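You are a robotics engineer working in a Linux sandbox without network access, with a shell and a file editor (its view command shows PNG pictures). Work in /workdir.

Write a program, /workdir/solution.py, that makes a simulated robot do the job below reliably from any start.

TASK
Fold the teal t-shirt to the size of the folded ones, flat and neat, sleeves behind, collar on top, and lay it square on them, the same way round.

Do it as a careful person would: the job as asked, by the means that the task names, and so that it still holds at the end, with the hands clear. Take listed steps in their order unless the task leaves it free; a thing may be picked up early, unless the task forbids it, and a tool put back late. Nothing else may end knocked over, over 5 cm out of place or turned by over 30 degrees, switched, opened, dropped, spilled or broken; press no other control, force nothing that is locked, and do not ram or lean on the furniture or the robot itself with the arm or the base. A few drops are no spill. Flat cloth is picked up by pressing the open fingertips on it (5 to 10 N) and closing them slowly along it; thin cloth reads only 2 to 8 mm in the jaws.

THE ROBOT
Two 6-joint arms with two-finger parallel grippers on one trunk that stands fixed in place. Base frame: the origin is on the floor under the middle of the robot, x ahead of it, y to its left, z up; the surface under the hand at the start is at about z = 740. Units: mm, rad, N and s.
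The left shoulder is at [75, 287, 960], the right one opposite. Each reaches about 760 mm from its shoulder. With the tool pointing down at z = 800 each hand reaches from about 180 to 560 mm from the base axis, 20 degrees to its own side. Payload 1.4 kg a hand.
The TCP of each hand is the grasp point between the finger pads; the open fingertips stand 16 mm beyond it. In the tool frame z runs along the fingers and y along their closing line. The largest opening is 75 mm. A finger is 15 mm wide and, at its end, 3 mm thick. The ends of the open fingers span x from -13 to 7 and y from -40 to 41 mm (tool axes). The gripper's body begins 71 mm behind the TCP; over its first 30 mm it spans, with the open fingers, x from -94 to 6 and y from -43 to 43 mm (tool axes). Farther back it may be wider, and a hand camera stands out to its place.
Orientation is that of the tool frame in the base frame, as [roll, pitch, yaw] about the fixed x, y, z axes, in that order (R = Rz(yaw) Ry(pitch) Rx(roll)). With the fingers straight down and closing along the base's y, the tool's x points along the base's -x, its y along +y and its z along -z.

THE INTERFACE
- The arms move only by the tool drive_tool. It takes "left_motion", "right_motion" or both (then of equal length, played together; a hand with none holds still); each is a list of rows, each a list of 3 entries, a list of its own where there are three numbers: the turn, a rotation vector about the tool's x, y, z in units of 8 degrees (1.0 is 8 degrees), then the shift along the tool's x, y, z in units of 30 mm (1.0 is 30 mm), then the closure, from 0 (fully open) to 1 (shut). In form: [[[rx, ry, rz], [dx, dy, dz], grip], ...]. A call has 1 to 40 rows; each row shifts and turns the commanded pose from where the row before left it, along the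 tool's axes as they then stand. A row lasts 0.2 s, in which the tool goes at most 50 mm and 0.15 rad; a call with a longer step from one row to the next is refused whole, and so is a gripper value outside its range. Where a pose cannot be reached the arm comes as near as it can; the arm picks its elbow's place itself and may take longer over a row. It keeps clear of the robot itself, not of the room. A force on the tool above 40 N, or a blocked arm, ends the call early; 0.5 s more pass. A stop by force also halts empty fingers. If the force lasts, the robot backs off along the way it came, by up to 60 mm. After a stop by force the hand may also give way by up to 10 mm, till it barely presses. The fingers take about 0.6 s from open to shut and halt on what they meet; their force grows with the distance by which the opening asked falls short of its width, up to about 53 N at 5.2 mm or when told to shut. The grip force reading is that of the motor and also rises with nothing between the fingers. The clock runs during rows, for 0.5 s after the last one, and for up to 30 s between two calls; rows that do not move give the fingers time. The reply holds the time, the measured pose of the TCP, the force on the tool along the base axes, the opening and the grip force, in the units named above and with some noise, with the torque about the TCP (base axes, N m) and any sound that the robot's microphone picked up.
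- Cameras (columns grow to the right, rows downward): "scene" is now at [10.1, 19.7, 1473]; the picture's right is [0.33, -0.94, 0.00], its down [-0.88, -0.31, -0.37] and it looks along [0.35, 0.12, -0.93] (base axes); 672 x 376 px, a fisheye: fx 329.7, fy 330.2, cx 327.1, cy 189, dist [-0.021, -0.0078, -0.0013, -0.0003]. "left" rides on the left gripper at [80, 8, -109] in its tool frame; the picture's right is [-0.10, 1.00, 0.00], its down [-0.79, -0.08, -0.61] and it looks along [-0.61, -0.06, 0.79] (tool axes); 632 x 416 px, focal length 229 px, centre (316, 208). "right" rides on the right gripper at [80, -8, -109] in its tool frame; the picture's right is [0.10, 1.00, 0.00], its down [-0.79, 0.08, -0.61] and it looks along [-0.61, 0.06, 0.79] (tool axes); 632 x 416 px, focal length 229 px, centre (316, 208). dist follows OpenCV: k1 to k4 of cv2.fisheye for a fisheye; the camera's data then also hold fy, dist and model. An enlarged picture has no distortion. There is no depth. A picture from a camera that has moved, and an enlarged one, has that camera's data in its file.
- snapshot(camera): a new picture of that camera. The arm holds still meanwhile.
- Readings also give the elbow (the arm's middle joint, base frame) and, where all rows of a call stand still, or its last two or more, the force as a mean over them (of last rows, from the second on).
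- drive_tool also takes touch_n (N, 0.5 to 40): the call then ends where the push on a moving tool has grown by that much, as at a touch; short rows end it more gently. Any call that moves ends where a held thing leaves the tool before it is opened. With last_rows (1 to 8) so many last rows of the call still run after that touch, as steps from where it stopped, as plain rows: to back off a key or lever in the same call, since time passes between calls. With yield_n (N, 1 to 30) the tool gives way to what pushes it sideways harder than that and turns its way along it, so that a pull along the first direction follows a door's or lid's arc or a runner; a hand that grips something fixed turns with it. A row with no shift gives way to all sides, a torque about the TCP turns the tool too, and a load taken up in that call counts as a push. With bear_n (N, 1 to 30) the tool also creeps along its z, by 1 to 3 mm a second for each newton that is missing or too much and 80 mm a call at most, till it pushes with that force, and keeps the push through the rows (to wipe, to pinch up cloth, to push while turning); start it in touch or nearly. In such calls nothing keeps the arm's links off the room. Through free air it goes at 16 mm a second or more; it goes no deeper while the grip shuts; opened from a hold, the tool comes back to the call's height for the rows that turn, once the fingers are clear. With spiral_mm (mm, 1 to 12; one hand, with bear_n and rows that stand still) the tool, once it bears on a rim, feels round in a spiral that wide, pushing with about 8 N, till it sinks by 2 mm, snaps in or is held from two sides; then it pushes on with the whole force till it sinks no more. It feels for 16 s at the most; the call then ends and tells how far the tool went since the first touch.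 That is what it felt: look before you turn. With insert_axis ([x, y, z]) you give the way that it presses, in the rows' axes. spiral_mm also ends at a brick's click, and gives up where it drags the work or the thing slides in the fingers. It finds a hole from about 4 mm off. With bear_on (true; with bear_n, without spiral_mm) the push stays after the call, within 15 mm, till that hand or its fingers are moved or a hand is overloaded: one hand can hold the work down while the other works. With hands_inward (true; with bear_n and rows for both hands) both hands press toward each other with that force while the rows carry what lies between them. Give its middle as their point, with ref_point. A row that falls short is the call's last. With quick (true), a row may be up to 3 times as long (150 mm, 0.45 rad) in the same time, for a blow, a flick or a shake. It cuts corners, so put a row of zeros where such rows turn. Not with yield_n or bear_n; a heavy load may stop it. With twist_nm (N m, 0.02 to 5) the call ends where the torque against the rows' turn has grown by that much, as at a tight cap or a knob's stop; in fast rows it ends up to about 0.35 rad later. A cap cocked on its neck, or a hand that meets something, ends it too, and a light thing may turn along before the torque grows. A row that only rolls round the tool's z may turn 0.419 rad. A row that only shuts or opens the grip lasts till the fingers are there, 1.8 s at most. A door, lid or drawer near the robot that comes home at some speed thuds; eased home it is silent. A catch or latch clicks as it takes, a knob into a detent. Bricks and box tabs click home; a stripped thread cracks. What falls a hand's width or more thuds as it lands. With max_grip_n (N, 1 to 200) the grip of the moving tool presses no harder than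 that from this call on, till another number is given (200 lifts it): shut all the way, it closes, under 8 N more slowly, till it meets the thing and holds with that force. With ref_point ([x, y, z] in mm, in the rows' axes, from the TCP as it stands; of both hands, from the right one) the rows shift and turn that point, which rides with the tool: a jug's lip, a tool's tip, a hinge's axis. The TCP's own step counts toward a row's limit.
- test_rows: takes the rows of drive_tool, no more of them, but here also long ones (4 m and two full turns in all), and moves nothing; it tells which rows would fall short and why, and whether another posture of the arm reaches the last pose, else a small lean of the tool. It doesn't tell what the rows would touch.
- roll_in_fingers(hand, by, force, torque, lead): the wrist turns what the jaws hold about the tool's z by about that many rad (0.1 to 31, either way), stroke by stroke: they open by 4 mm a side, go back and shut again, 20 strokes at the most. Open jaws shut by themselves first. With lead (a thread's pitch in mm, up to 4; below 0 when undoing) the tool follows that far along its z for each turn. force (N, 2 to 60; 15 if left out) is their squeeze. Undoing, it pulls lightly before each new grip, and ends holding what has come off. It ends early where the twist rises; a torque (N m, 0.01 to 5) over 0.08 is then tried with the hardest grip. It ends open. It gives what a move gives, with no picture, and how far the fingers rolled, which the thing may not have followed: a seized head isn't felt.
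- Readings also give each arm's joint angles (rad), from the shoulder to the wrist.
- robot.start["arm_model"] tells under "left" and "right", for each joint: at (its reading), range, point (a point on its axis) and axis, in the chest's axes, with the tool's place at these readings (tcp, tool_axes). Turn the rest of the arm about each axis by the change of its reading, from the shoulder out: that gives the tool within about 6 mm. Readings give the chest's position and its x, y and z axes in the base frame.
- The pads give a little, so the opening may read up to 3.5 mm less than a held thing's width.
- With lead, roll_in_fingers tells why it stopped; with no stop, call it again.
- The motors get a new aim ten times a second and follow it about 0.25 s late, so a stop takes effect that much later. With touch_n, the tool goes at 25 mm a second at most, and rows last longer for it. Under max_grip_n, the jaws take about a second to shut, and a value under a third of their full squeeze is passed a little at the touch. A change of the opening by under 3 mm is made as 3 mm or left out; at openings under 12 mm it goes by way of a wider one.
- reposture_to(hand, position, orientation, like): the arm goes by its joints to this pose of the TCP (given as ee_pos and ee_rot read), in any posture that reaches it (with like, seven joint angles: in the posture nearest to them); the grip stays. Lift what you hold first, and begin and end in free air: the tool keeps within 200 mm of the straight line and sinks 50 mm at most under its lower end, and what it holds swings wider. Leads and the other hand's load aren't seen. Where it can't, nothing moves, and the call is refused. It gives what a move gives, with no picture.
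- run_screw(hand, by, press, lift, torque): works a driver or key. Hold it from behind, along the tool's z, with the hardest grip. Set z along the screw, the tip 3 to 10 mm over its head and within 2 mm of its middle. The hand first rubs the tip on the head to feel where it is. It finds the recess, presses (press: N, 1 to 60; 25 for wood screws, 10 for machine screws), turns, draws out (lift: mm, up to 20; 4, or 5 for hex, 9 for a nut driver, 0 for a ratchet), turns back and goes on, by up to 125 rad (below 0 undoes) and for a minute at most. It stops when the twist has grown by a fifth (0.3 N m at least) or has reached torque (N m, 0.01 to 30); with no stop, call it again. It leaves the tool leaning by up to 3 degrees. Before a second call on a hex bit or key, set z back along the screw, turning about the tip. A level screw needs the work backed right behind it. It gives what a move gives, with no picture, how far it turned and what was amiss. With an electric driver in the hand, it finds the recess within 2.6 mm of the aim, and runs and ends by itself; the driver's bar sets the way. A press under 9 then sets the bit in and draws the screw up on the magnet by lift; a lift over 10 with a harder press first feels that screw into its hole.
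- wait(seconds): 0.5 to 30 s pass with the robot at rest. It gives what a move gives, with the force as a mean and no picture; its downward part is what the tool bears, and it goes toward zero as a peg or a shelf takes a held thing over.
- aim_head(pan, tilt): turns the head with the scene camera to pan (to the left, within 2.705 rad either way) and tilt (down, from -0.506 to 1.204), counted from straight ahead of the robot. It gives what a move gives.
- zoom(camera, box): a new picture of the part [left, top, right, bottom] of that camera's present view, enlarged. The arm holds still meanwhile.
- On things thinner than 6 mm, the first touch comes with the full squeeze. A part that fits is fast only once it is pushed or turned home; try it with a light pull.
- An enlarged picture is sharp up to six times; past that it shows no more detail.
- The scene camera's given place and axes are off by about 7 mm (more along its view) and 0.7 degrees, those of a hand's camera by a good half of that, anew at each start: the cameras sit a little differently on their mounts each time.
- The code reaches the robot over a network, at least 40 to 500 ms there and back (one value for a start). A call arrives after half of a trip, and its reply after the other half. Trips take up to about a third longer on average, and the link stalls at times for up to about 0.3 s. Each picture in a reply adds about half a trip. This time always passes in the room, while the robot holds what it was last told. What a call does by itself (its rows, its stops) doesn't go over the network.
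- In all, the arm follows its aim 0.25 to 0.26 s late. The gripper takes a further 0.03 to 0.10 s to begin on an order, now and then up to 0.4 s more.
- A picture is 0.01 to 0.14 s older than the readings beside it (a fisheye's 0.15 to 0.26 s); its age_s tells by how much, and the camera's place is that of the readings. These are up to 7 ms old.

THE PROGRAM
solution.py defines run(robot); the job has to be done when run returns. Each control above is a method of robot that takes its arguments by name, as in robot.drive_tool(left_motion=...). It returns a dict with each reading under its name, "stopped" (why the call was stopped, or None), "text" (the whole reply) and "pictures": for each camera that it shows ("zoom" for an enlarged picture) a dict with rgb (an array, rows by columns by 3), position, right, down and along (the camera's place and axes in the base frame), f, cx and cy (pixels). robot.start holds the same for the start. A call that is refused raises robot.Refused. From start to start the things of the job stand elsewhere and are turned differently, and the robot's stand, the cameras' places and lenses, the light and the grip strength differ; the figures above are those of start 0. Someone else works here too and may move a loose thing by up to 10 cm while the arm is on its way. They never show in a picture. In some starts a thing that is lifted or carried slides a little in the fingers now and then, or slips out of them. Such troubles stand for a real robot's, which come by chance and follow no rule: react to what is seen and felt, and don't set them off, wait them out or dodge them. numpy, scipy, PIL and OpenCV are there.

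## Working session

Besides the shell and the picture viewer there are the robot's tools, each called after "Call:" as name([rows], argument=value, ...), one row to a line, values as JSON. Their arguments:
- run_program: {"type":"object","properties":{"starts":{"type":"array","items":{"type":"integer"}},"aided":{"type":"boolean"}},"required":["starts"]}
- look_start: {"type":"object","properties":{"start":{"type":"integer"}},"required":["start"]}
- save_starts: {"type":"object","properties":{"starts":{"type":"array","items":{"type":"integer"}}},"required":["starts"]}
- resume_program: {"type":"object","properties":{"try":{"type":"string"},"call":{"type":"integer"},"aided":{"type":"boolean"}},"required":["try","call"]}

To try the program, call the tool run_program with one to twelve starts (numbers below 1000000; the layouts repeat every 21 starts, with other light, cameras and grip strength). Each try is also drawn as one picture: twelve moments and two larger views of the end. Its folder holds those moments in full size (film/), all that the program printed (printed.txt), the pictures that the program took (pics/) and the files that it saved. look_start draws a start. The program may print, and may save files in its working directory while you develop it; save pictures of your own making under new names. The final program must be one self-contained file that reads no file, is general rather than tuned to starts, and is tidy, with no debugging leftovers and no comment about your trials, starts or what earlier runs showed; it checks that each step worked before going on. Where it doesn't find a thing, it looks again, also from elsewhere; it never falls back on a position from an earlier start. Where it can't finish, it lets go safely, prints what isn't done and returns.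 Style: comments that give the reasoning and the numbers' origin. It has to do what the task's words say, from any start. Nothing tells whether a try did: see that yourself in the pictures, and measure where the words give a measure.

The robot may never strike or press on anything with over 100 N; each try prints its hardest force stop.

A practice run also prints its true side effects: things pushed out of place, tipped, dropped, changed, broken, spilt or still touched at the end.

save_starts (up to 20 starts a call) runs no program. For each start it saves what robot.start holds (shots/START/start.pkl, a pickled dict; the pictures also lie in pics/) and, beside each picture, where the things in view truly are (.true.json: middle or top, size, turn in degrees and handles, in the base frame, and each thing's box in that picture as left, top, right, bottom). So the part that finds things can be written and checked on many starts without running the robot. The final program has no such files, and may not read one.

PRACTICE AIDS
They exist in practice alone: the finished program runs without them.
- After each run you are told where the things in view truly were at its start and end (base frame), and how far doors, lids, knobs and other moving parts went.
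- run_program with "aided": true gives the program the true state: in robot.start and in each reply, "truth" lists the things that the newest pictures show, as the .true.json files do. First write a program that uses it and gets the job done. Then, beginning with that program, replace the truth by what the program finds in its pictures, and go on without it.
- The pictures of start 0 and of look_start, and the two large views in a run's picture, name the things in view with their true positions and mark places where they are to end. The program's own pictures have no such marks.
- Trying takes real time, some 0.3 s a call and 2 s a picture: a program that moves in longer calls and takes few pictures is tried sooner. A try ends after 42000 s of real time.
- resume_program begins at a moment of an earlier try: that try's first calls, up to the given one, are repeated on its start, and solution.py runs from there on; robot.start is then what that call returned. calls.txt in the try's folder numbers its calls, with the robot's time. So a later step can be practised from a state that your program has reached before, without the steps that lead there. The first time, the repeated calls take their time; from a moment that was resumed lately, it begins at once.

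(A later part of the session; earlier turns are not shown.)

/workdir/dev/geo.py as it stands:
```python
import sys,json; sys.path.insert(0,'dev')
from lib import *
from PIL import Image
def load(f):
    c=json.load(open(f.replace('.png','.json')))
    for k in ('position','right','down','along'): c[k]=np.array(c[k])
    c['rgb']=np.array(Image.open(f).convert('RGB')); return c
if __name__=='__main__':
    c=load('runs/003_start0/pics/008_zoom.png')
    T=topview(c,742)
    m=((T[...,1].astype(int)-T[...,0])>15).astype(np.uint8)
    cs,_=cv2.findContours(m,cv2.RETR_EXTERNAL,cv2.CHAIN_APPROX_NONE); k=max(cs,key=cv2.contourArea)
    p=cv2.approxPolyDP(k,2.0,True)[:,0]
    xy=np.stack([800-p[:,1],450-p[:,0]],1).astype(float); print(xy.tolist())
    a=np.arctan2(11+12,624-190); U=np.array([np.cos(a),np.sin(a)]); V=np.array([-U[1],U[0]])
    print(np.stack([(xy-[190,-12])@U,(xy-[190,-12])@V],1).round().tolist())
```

View /workdir/pics/sheet_a.png

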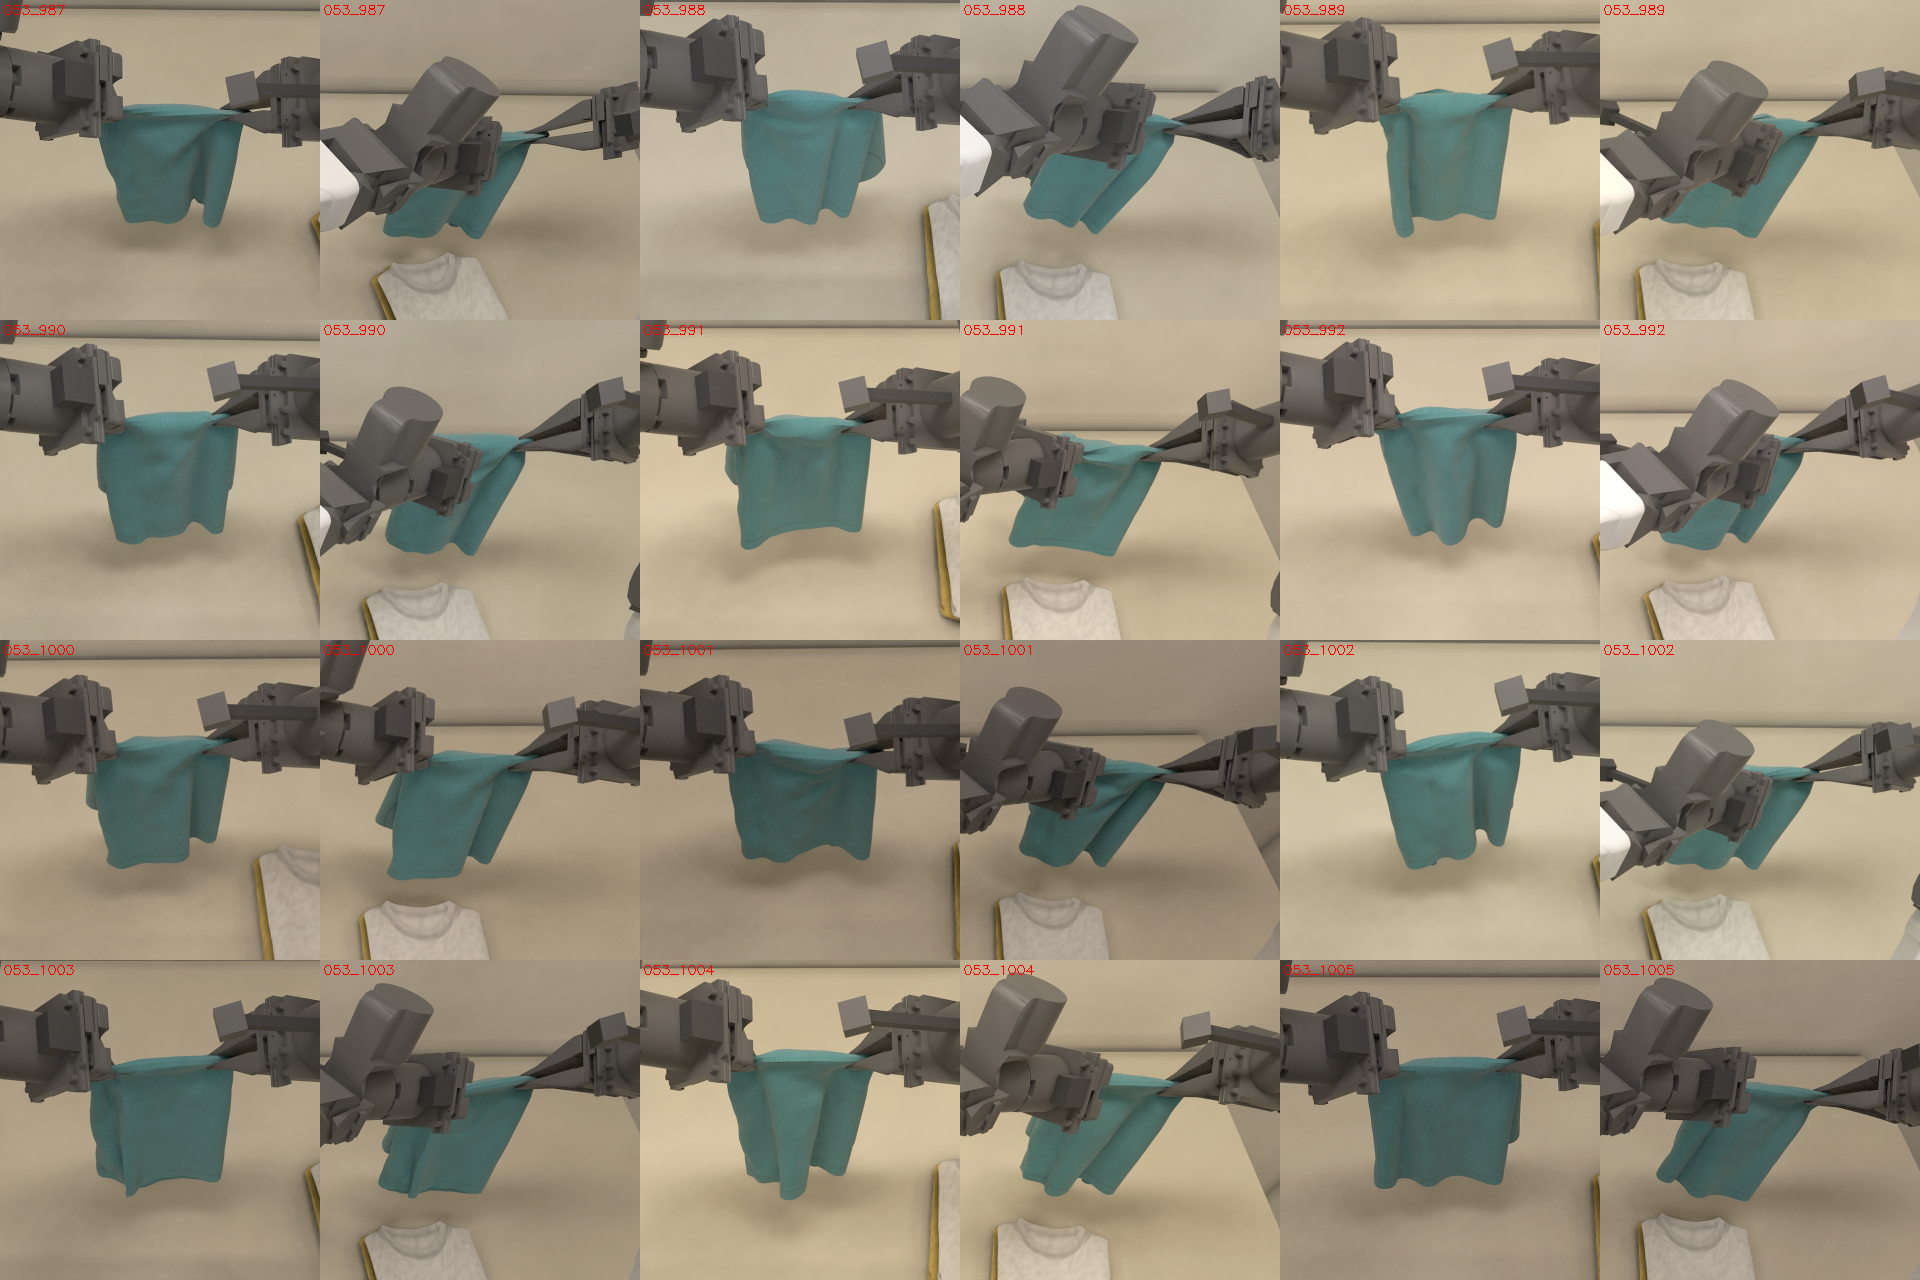

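```bash
cd /workdir; python3 dev/strips.py 053 4 0.6; grep -A22 'PIC see_strip' runs/053_start987/log.txt | tail -26; echo; grep -A22 'PIC see_strip' runs/053_start989/log.txt | tail -26
```

```text
053_start987 ang 3.4 crease [65. 76. 87.] | strip ang 3.3 w [173. 175. 176. 175. 169.] sun [[-134.   -8.]]
053_start988 ang 6.5 crease [60. 71. 82.] | strip ang 5.1 w [139. 156. 161. 172. 179.] sun [[-137.    1.]]
053_start989 ang 2.3 crease [77. 75. 74.] | strip ang 5.8 w [161. 165. 168. 172. 171.] sun [[-140.   -2.]]
053_start990 ang 7.2 crease [62. 74. 88.] | strip ang 5.1 w [154. 161. 165. 172. 174.] sun [[-136.   -5.]]
053_start991 ang 3.8 crease [66. 65. 62.] | strip ang 4.3 w [169. 163. 160. 158. 157.] sun [[-127.    1.]]
053_start992 ang 7.4 crease [71. 73. 75.] | strip ang 5.0 w [165. 165. 164. 170. 172.] sun [[-133.   -1.]]
053_start1000 ang 1.4 crease [80. 88. 83.] | strip ang 4.8 w [154. 163. 161. 171. 162.] sun [[-136.  -13.]]
053_start1001 ang 1.6 crease [77. 86. 86.] | strip ang 2.1 w [155. 173. 179. 179. 176.] sun [[-131.  -16.]]
053_start1002 ang 4.0 crease [72. 70. 71.] | strip ang 6.1 w [166. 166. 166. 170. 169.] sun [[-123.   -1.]]
053_start1003 ang 3.5 crease [68. 75. 86.] | strip ang 5.7 w [170. 170. 170. 175. 167.] sun [[-137.  -10.]]
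053_start1004 ang 2.5 crease [71. 78. 81.] | strip ang 2.5 w [191. 181. 178. 171. 167.] sun [[-136.   -5.]]
053_start1005 ang 3.2 crease [69. 77. 80.] | strip ang 4.7 w [170. 174. 173. 171. 169.] sun [[-135.   -6.]]
(900, 1512, 3)
[56 t=114] travel | r 270,-623,879 a-31,1,-0 e-0,-3,-1 F-3,3,-0 w75.0
  pile [ 347.6 -330.     0. ] 12.2 [226.6 185. ]
  pile [ 347.7 -329.9    0. ] 12.2 [226.4 184.7]
PIC see_strip
  strip [627.9  12.6   0. ] 3.3 v [-87.  86.] [-87.  89.] [-88.  88.] [-87.  88.] [-86.  83.] sun [[-134.1   -7.7]]
[60 t=120] travel | l 387,60,801 a-86,34,-0 e-2,-0,-1 F-0,-0,2 w68.2 | r 391,-63,803 a-86,-14,-1 e-5,-3,1 F-1,-1,1 w68.0
   reg [-10.1  12.    7.6] [-3.  -2.2 -0.1]
   reg [2.1 9.1 3.3] [-0.3 -5.   1.6]
[63 t=122] pinch | l 385,64,760 a-87,34,-0 e-5,-0,-1 F-1,1,1 w68.2 | r 395,-65,763 a-86,-14,-0 e-1,-2,2 F-2,-0,0 w68.0
[64 t=123] settle | l 390,63,760 a-87,34,0 e-3,-2,-1 F-2,0,1 w68.2 | r 397,-63,762 a-87,-15,0 e-0,-3,1 F-1,0,2 w68.0
[65 t=125] pinch* | l 394,53,751 a-87,35,1 e-0,-0,8 F-2,4,10 w68.2 | r 398,-50,745 a-87,-17,0 e2,3,8 F-1,-2,8 w67.9
[66 t=135] pinch* | l 400,43,750 a-87,37,2 e6,-7,13 F-2,2,12 w6.9 | r 401,-39,744 a-87,-20,1 e6,13,10 F2,-2,11 w7.1
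[66 t=135] PINCH | l 400,43,747 a-87,37,2 e6,-7,13 F-2,2,12 w6.9
[66 t=135] PINCH | r 401,-39,747 a-87,-20,1 e6,13,10 F2,-2,11 w7.1
[67 t=136] lay | l 393,59,788 a-86,35,5 e-1,-0,3 F2,-1,-2 w6.9 | r 401,-55,782 a-87,-16,5 e0,3,-4 F2,2,-2 w7.0
[68 t=138] lay | l 394,63,912 a-86,50,16 e-3,-1,3 F2,-4,0 w6.9 | r 406,-59,915 a-87,-28,18 e2,2,-1 F2,3,-2 w6.9
[69 t=140] lay | l 395,63,1027 a-86,52,29 e-3,-1,2 F0,-2,-2 w6.7 | r 402,-56,1030 a-87,-29,30 e-0,4,0 F1,1,-2 w6.9
PIC on_hold
PIC see_trim
  SPLAY 16.0 19.0 10.0 0.0
[72 t=142] lay | l 409,-9,1033 a-86,51,29 e-7,-2,3 F-2,-1,-2 w6.7 | r 428,-130,1027 a-86,-33,30 e1,2,2 F-3,2,-1 w6.9
[73 t=144] lay | l 432,-81,1036 a-83,51,30 e-5,-4,6 F-3,0,-2 w6.7 | r 450,-198,1022 a-84,-35,30 e1,4,0 F-3,4,-1 w6.9
[74 t=146] lay | l 451,-152,1036 a-81,52,30 e-3,-5,8 F-2,2,-3 w6.7 | r 473,-268,1025 a-81,-35,29 e1,5,2 F-4,4,-1 w6.9
[75 t=148] lay | l 465,-233,1026 a-80,54,48 e-10,-3,0 F2,-4,1 w6.6 | r 494,-349,1023 a-80,-35,35 e-5,6,1 F-4,6,-1 w6.9
[76 t=149] settle | l 475,-236,1040 a-77,55,51 e-8,-7,7 F-3,3,-2 w6.6 | r 500,-352,1024 a-79,-34,38 e-4,7,2 F-1,4,0 w6.9
[77 t=150] settle | l 474,-233,1028 a-80,52,51 e-7,-7,1 F0,-4,-2 w6.6

[57 t=127] travel | r 270,-621,885 a-30,0,-1 e0,-1,5 F-2,3,0 w74.6
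  pile [ 350.3 -319.8    0. ] -3.1 [233.  191.1]
  pile [ 350.8 -320.2    0. ] -3.1 [233.9 191.5]
PIC see_strip
  strip [656.4  30.1   0. ] 5.8 v [-81.  80.] [-82.  83.] [-83.  85.] [-86.  86.] [-87.  84.] sun [[-140.3   -1.7]]
[61 t=134] travel | l 406,67,803 a-83,33,-1 e-3,4,1 F0,0,2 w68.2 | r 416,-49,805 a-84,-14,-1 e-4,-1,3 F0,0,1 w67.5
   reg [2.2 6.  6.6] [ 0.  -2.6  1.5]
   reg [ 4.4 -9.7  7.4] [0.8 0.1 0.8]
[64 t=136] pinch | l 401,74,760 a-83,32,-1 e-7,6,-1 F-3,1,1 w68.2 | r 417,-49,765 a-84,-15,-1 e-4,1,4 F-1,-1,2 w67.5
[65 t=137] settle | l 409,67,760 a-84,34,-0 e-6,6,-1 F-2,0,2 w68.2 | r 422,-50,765 a-84,-15,0 e-2,2,4 F1,0,-0 w67.5
[66 t=139] pinch* | l 413,53,752 a-85,36,1 e-2,3,6 F-3,3,9 w68.2 | r 424,-41,751 a-84,-16,0 e-0,6,9 F-3,-3,10 w67.5
    ! stopped in row 16 (left hand): the held thing left the tool; the commanded pose is now the measured one
[67 t=146] pinch* | l 420,38,753 a-86,39,2 e0,0,0 F-0,2,5 w14.4 | r 427,-31,753 a-84,-19,1 e0,0,0 F1,-1,4 w14.1
[68 t=148] pinch* | l 423,31,752 a-86,40,2 e2,1,9 F-2,4,11 w6.7 | r 428,-25,751 a-84,-21,1 e1,2,8 F-1,-3,11 w6.7
[68 t=148] PINCH | l 423,31,747 a-86,40,2 e2,1,9 F-2,4,11 w6.7
[68 t=148] PINCH | r 428,-25,747 a-84,-21,1 e1,2,8 F-1,-3,11 w6.7
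[69 t=150] lay | l 418,50,789 a-84,35,5 e-2,2,-0 F3,-1,-2 w6.7 | r 430,-42,787 a-85,-15,5 e0,1,-3 F2,2,-1 w6.7
[70 t=152] lay | l 418,62,915 a-84,49,16 e-3,3,-2 F2,-2,-0 w6.7 | r 430,-53,917 a-84,-27,17 e-2,1,-3 F3,2,0 w6.7
[71 t=154] lay | l 421,57,1037 a-84,50,29 e-1,-1,-1 F-0,0,-2 w6.7 | r 432,-50,1037 a-84,-28,29 e-0,4,-2 F0,0,-2 w6.7
PIC on_hold
PIC see_trim
  SPLAY 4.0 4.0 7.0 0.0
[74 t=156] lay | l 436,-13,1041 a-87,43,30 e-2,-1,1 F-2,1,-3 w6.7 | r 445,-126,1036 a-87,-23,30 e-0,3,-0 F2,2,-0 w6.7
[75 t=158] lay | l 459,-97,1038 a-89,38,30 e-1,0,-0 F-3,3,-3 w6.7 | r 461,-214,1032 a-89,-18,30 e-1,-0,-1 F1,1,0 w6.7
[76 t=161] lay | l 474,-180,1033 a-91,38,40 e-6,3,-7 F-4,4,-3 w6.7 | r 477,-298,1032 a-91,-18,30 e-1,-0,-1 F-2,2,-2 w6.7
[77 t=163] lay | l 502,-266,1036 a-97,39,66 e-2,3,-10 F-1,3,1 w6.4 | r 494,-382,1035 a-93,-17,30 e-2,-0,2 F-2,2,-2 w6.7
```

View /workdir/pics/sheet.png

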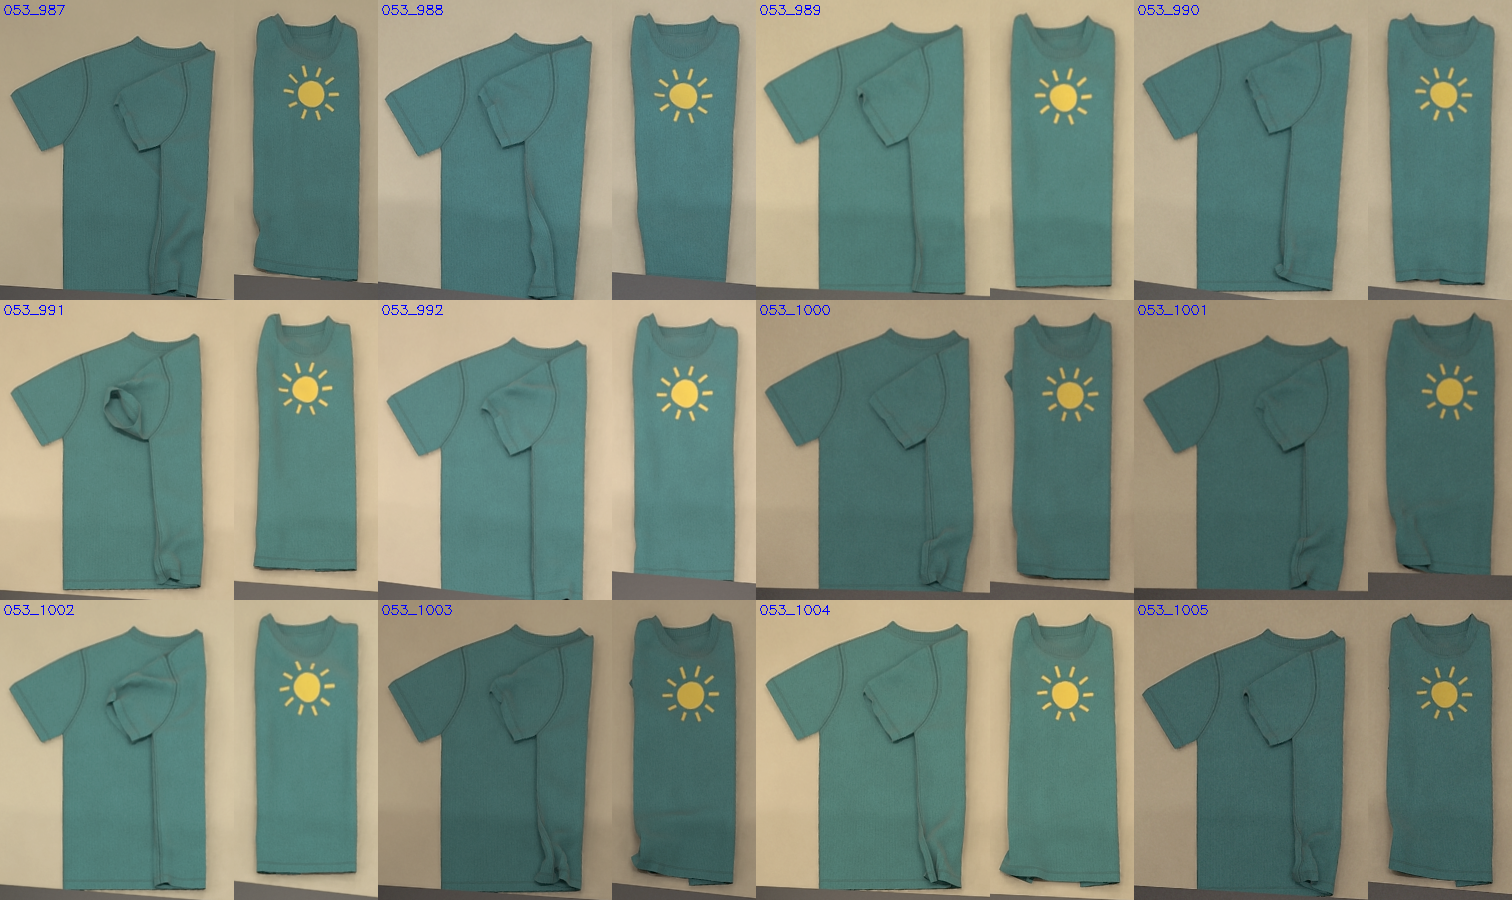

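```bash
cd /workdir; python3 dev/over.py 053 6 1.0 align:0 797; cp pics/sheet.png pics/sheet_a.png; python3 dev/over.py 052 6 1.0 align:0 797;  cp pics/sheet.png pics/sheet_b.png; python3 dev/over.py 052 6 1.0 faults 797
```

```text
(660, 1740, 3)
(660, 1740, 3)
(660, 1740, 3)
```

View /workdir/pics/sheet_a.png

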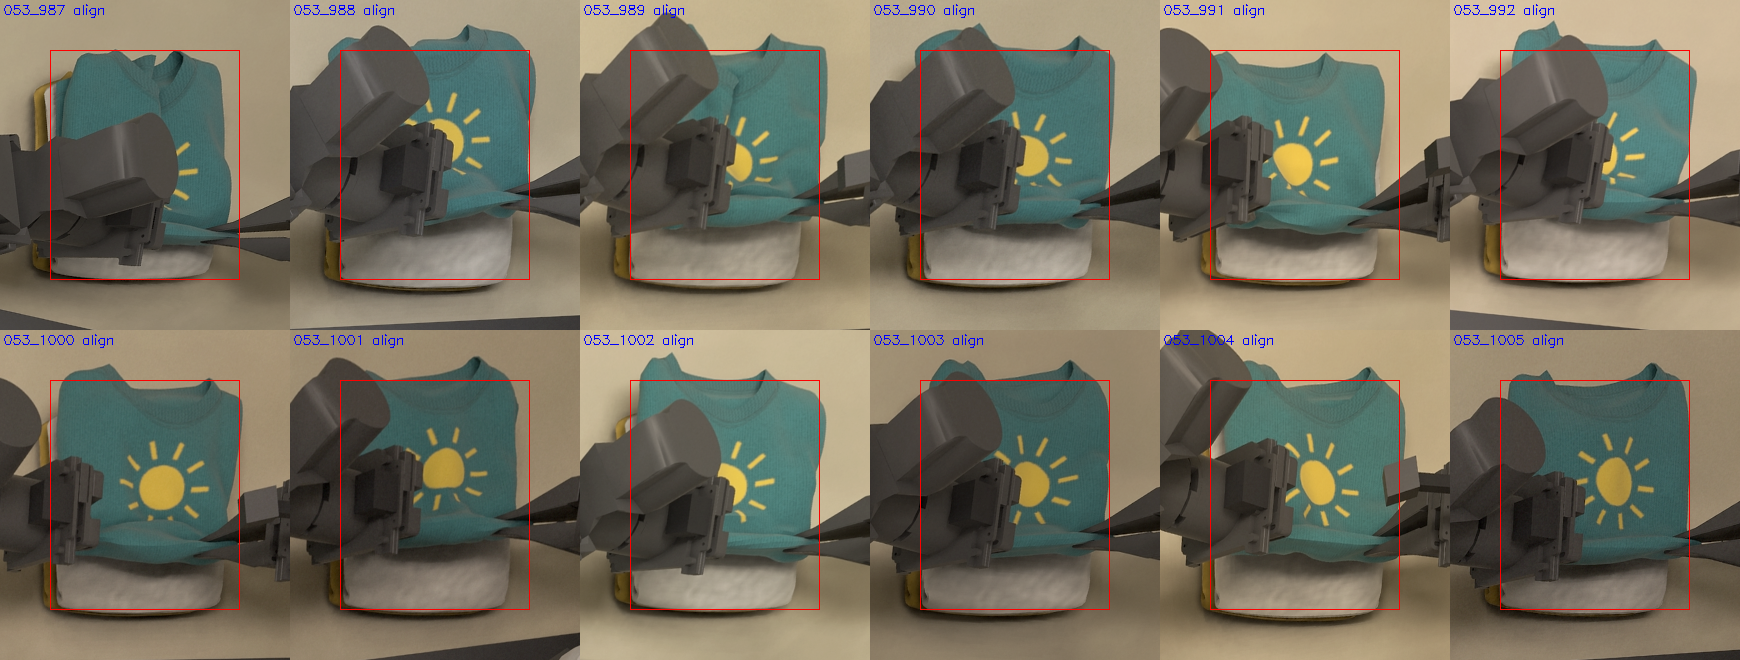

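View /workdir/pics/sheet.png

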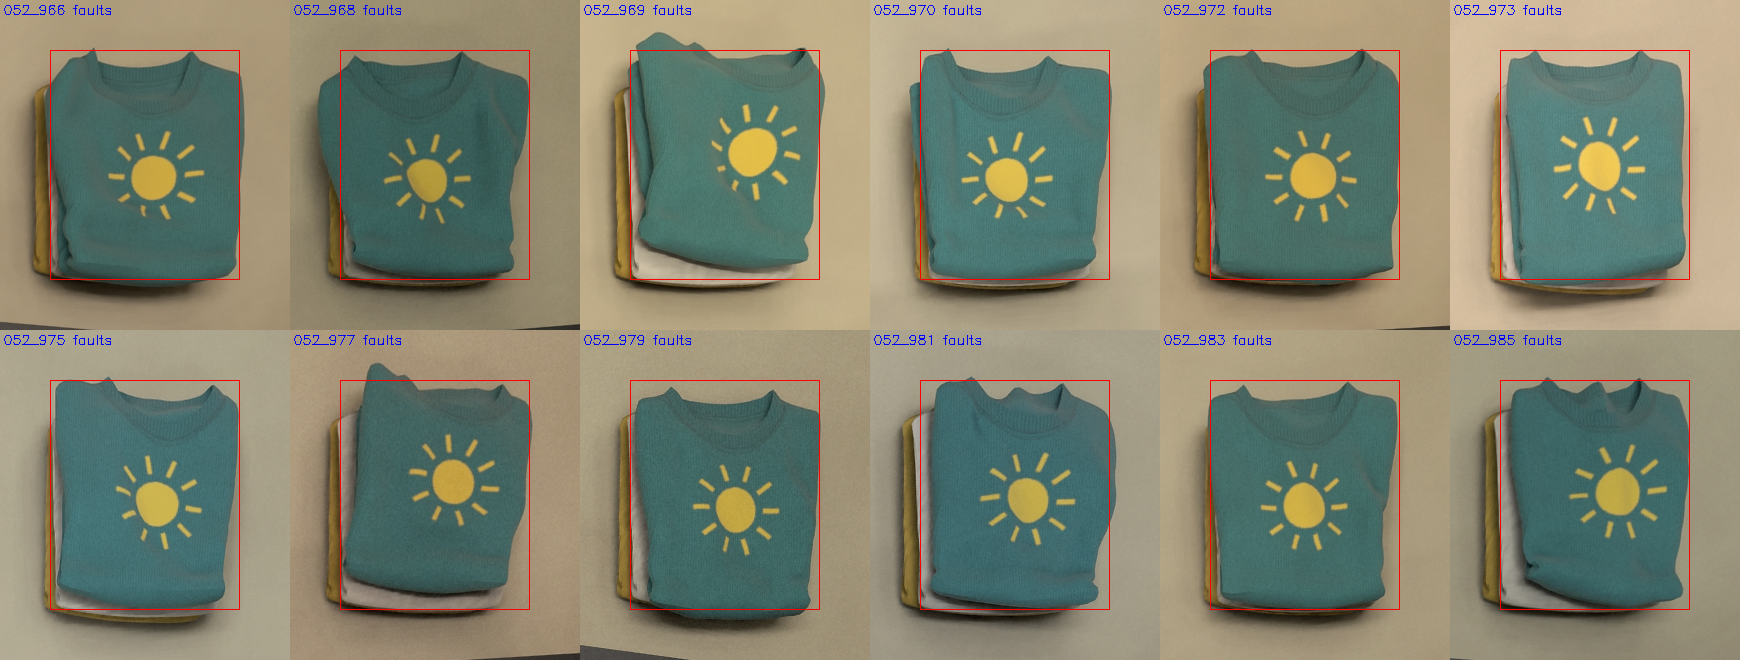

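```bash
cd /workdir; cat dev/regr.py; cat dev/regr3.py; for r in $(ls runs | cut -c1-3 | sort -u | tail -16); do echo -n "$r:$(ls runs/${r}_*/log.txt 2>/dev/null | wc -l) "; done; ls dev
```

```text
import sys,glob,re,os,numpy as np,cv2; sys.path.insert(0,'/workdir/dev')
from geo import load
import final as F
rows=[]
for d in sorted(sum((glob.glob(f'runs/{r}*') for r in sys.argv[1].split(',')),[])):
    t=open(d+'/log.txt').read(); names=re.findall(r'PIC (\S+)',t); fs=sorted(glob.glob(d+'/pics/*zoom.png'))
    if 'faults' not in names or t.count('PIC on_hold')<2: continue
    pre=t.split('PIC on_hold')[0]
    x,y,a=map(float,re.findall(r'  pile \[ *(\S+) +(\S+) +\S+ *\] (\S+)',pre)[-1]); pile=F.Frame((x,y),a)
    c=load(fs[names.index('faults')]); o=F.Outline(c,797,2)
    far=np.array([o.across(pile,u) for u in (55,70,85)]); far=np.array([far[:,0].min(),far[:,1].max()]); near=o.across(pile,-65)
    sun=pile.local(o.sun)[0]
    ym=F.morph(F.yellow_mask(F.top_view(c,805)),cv2.MORPH_OPEN,9); P=pile.local(F.map_points(np.argwhere(ym)[:,::-1])); P=P[np.linalg.norm(P-sun,axis=1)<35]
    sw=4*P[:,1].std()
    st=fs[[k for k,n in enumerate(names) if n=='see_strip'][-1]]; so=F.Outline(load(st),747,10); sf=F.strip_frame(so)
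    e=so.across(sf,-238); ws=np.ptp(so.across(sf,-60)); wh=np.ptp(so.across(sf,-400)); ssun=sf.local(so.sun)[0]
    two=r'\| l ([-\d,]+) a([-\d,]+) e([-\d,]+) F([-\d,]+) w([\d.]+) \| r ([-\d,]+) a([-\d,]+) e([-\d,]+) F([-\d,]+) w([\d.]+)'
    L=[[np.array(eval(g)) for g in m] for m in re.findall(r'pinch\* '+two,pre)]
    if not L: continue
    land=[l for l in L if l[4]>60][-1]; shut=L[-1]
    H=[np.array(eval(g)) for g in re.findall(two,t.split('PIC on_hold')[1])[-1]]
    ll,lr,sl,sr=(sf.local(p) for p in (land[0],land[5],shut[0],shut[5]))
    rows.append(dict(n=d[5:].replace('start',''),FL=far[1]-near[1],FR=near[0]-far[0],W=np.ptp(far),shear=sun[1]-near.mean()-ssun[1],sw=sw,
      ww=np.ptp(e),ws=ws,wh=wh,ssun=ssun[1],inL=e[1]-ll[1],inR=lr[1]-e[0],slL=ll[1]-sl[1],slR=sr[1]-lr[1],du=sl[0]-sr[0],jL=shut[4],jR=shut[9],
      gap=np.linalg.norm(H[0]-H[5])-(ll[1]-lr[1]),dz=H[0][2]-H[5][2],roll=H[1][2],spL=H[1][1]-shut[1][1],spR=shut[6][1]-H[6][1],px=x,py=y,pa=a))
K=list(rows[0])[1:]; A=np.array([[float(r[k]) for k in K] for r in rows])
if len(sys.argv)>2:
    print(' '*8+''.join(f'{k:>6}' for k in K))
    for r,v in zip(rows,A): print(r['n'],''.join(f'{x:6.0f}' for x in v))
print('mean    '+''.join(f'{x:6.0f}' for x in A.mean(0))); print('sd      '+''.join(f'{x:6.1f}' for x in A.std(0))); print(' '*8+''.join(f'{k:>6}' for k in K),len(A))
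C=np.corrcoef(A.T)
for i in range(5): print(f'{K[i]:8}'+''.join(f'{x:6.2f}' if abs(x)>.2 else '     .' for x in C[i]))
np.save('/tmp/A.npy',A)
import sys,glob,re,os,pickle,numpy as np,cv2; sys.path.insert(0,'/workdir/dev')
from geo import load
import final as F
rows=[]
two=r'\| l ([-\d,]+) a([-\d,]+) e([-\d,]+) F([-\d,]+) w([\d.]+) \| r ([-\d,]+) a([-\d,]+) e([-\d,]+) F([-\d,]+) w([\d.]+)'
for d in sorted(sum((glob.glob(f'runs/{r}*') for r in sys.argv[1].split(',')),[])):
    t=open(d+'/log.txt').read(); names=re.findall(r'PIC (\S+)',t); fs=sorted(glob.glob(d+'/pics/*zoom.png'))
    if 'faults' not in names or t.count('PIC on_hold')!=2: continue
    parts=t.split('PIC on_hold')
    x,y,a=map(float,re.findall(r'  pile \[ *(\S+) +(\S+) +\S+ *\] (\S+)',parts[0])[-1]); pile=F.Frame((x,y),a)
    c=load(fs[names.index('faults')]); o=F.Outline(c,797,2)
    far=np.array([o.across(pile,u) for u in (55,70,85)]); far=np.array([far[:,0].min(),far[:,1].max()]); near=o.across(pile,-65)
    uv=pile.local(o.points); horn=uv[uv[:,1]>far[1]-45,0].max()-uv[uv[:,1]<far[0]+45,0].max()
    r=dict(n=d[5:].replace('start',''),SH=far.mean()-near.mean(),W=np.ptp(far),farc=far.mean(),nearc=near.mean(),fR=far[0],fL=far[1],horn=horn,pa=a,px=x,py=y)
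    st=fs[[k for k,n in enumerate(names) if n=='see_strip'][-1]]; so=F.Outline(load(st),747,10); sf=F.strip_frame(so)
    e=so.across(sf,-238); sh=so.across(sf,-60); r.update(ww=np.ptp(e),ws=np.ptp(sh),wh=np.ptp(so.across(sf,-400)),ssun=sf.local(so.sun)[0][1],bend=sh.mean()-e.mean(),sa=sf.angle)
    L=[[np.array(eval(g)) for g in m] for m in re.findall(r'pinch\* '+two,parts[0])]
    if not L: continue
    land=[l for l in L if l[4]>60][-1]; shut=L[-1]; ll,lr,sl,sr=(sf.local(p) for p in (land[0],land[5],shut[0],shut[5]))
    r.update(inL=e[1]-ll[1],inR=lr[1]-e[0],slL=ll[1]-sl[1],slR=sr[1]-lr[1],dup=sl[0]-sr[0],jL=float(shut[4]),jR=float(shut[9]))
    ks=[k for k,n in enumerate(names) if n=='on_hold']
    for i,k in enumerate(ks):
        H=[np.array(eval(g)) for g in re.findall(two,parts[i])[-1]]
        mid=(H[0]+H[5])/2; dd=H[0]-H[5]; fr=F.Frame(mid,sf.angle) if i==0 else F.Frame(mid,pile.angle)
        c=load(fs[k]); z,v=np.meshgrid(np.arange(50,-290,-1.),np.arange(150,-150,-1.),indexing='ij')
        P=fr.at(5,0,mid[2])+v[...,None]*fr.v+z[...,None]*F.UP
        uv=F.project(c,P).astype(np.float32)
        m0=F.teal_mask(c['rgb'])[0]; m=cv2.remap(m0,uv[...,0],uv[...,1],cv2.INTER_NEAREST)>0
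        def ext(a,b):
            q=m&(z<=-a)&(z>=-b); return np.array((v[q].min(),v[q].max()) if q.any() else (np.nan,np.nan))
        for nm,ab in dict(a=(30,60),b=(70,110),c=(110,160),d=(160,260),e=(70,260)).items():
            q=ext(*ab); r[f'R{nm}{i}'],r[f'L{nm}{i}'],r[f'c{nm}{i}'],r[f'w{nm}{i}']=*q,q.mean(),np.ptp(q)
        r[f'dz{i}']=dd[2]; r[f'du{i}']=dd@fr.u; r[f'roll{i}']=H[1][2]; r[f'spL{i}']=H[1][1]-shut[1][1]; r[f'spR{i}']=shut[6][1]-H[6][1]
        r[f'mv{i}']=pile.local(mid)[1]*i
    D=[[np.array(eval(g)) for g in m] for m in re.findall(r'lay '+two,parts[2])]
    for nm,sl_ in dict(A=slice(1,4),B=slice(4,7),C=slice(9,12)).items():
        dd=np.mean([q[0]-q[5] for q in (D[sl_] if len(D)>9 else [D[dict(A=0,B=min(1,len(D)-1),C=-1)[nm]]])],0); r[f'dz{nm}1']=dd[2]; r[f'du{nm}1']=dd@pile.u
    rows.append(r)
pickle.dump(rows,open('/tmp/rows.pkl','wb'))
K=list(rows[0])[1:]; A=np.array([[float(r[k]) for k in K] for r in rows]); A=A[~np.isnan(A).any(1)]; print(len(A))
def loo(X,y):
    X=np.c_[np.ones(len(y)),X]; Hh=X@np.linalg.pinv(X); e=(y-Hh@y)/(1-np.diag(Hh)); return np.sqrt((e**2).mean()),np.linalg.pinv(X)@y
for tgt in ('W','SH','horn'):
    y=A[:,K.index(tgt)]; print(tgt,'sd %.1f'%y.std())
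    for pool in ([k for k in K[7:] if not k.endswith('1')],K[7:]):
        ch=[]; out=''
        for _ in range(4):
            best=min((loo(A[:,[K.index(k) for k in ch+[q]]],y)[0],q) for q in pool if q not in ch and A[:,K.index(q)].std()>0); ch.append(best[1]); out+=f' {best[1]}:{best[0]:.1f}'
        print('   ',out,np.round(loo(A[:,[K.index(k) for k in ch]],y)[1],2))

y=A[:,K.index('horn')]; print('horn mean',y.mean()); print(sorted(((round(np.corrcoef(A[:,i],y)[0,1],2),k) for i,k in enumerate(K) if A[:,i].std()>0),key=lambda q:-abs(q[0]))[:22])
038:2 039:12 040:12 041:0 042:12 043:12 044:12 045:12 046:0 047:1 048:12 049:0 050:12 051:6 052:12 053:12 NOTES.md
al.py
aligntest.py
att.py
att2.py
att3.py
base.py
base_F1.py
base_F2.py
coll.py
coll2.py
crop.py
ends.py
exp_aim.py
final.py
final_039.py
final_040.py
final_042.py
final_043.py
final_044.py
final_045.py
final_046.py
final_048.py
final_049.py
final_050.py
final_052.py
fit.py
geo.py
hang.py
held.py
hooks.py
job.py
job_019.py
job_024.py
job_F1.py
job_F2.py
kin.py
lay.py
lev.py
lib.py
mk.sh
mock.py
old
ops.py
over.py
packets.py
plain.py
regr.py
regr2.py
regr3.py
regtest.py
res_lay.py
resume.py
score.py
sens.py
sheet.py
slips.py
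spheres.npy
stage.py
strips.py
sub.py
tops.py
x1.py
x10.py
x11.py
x12.py
x13.py
x2.py
x3.py
x4.py
x5.py
x6.py
x7.py
x8.py
x9.py
```

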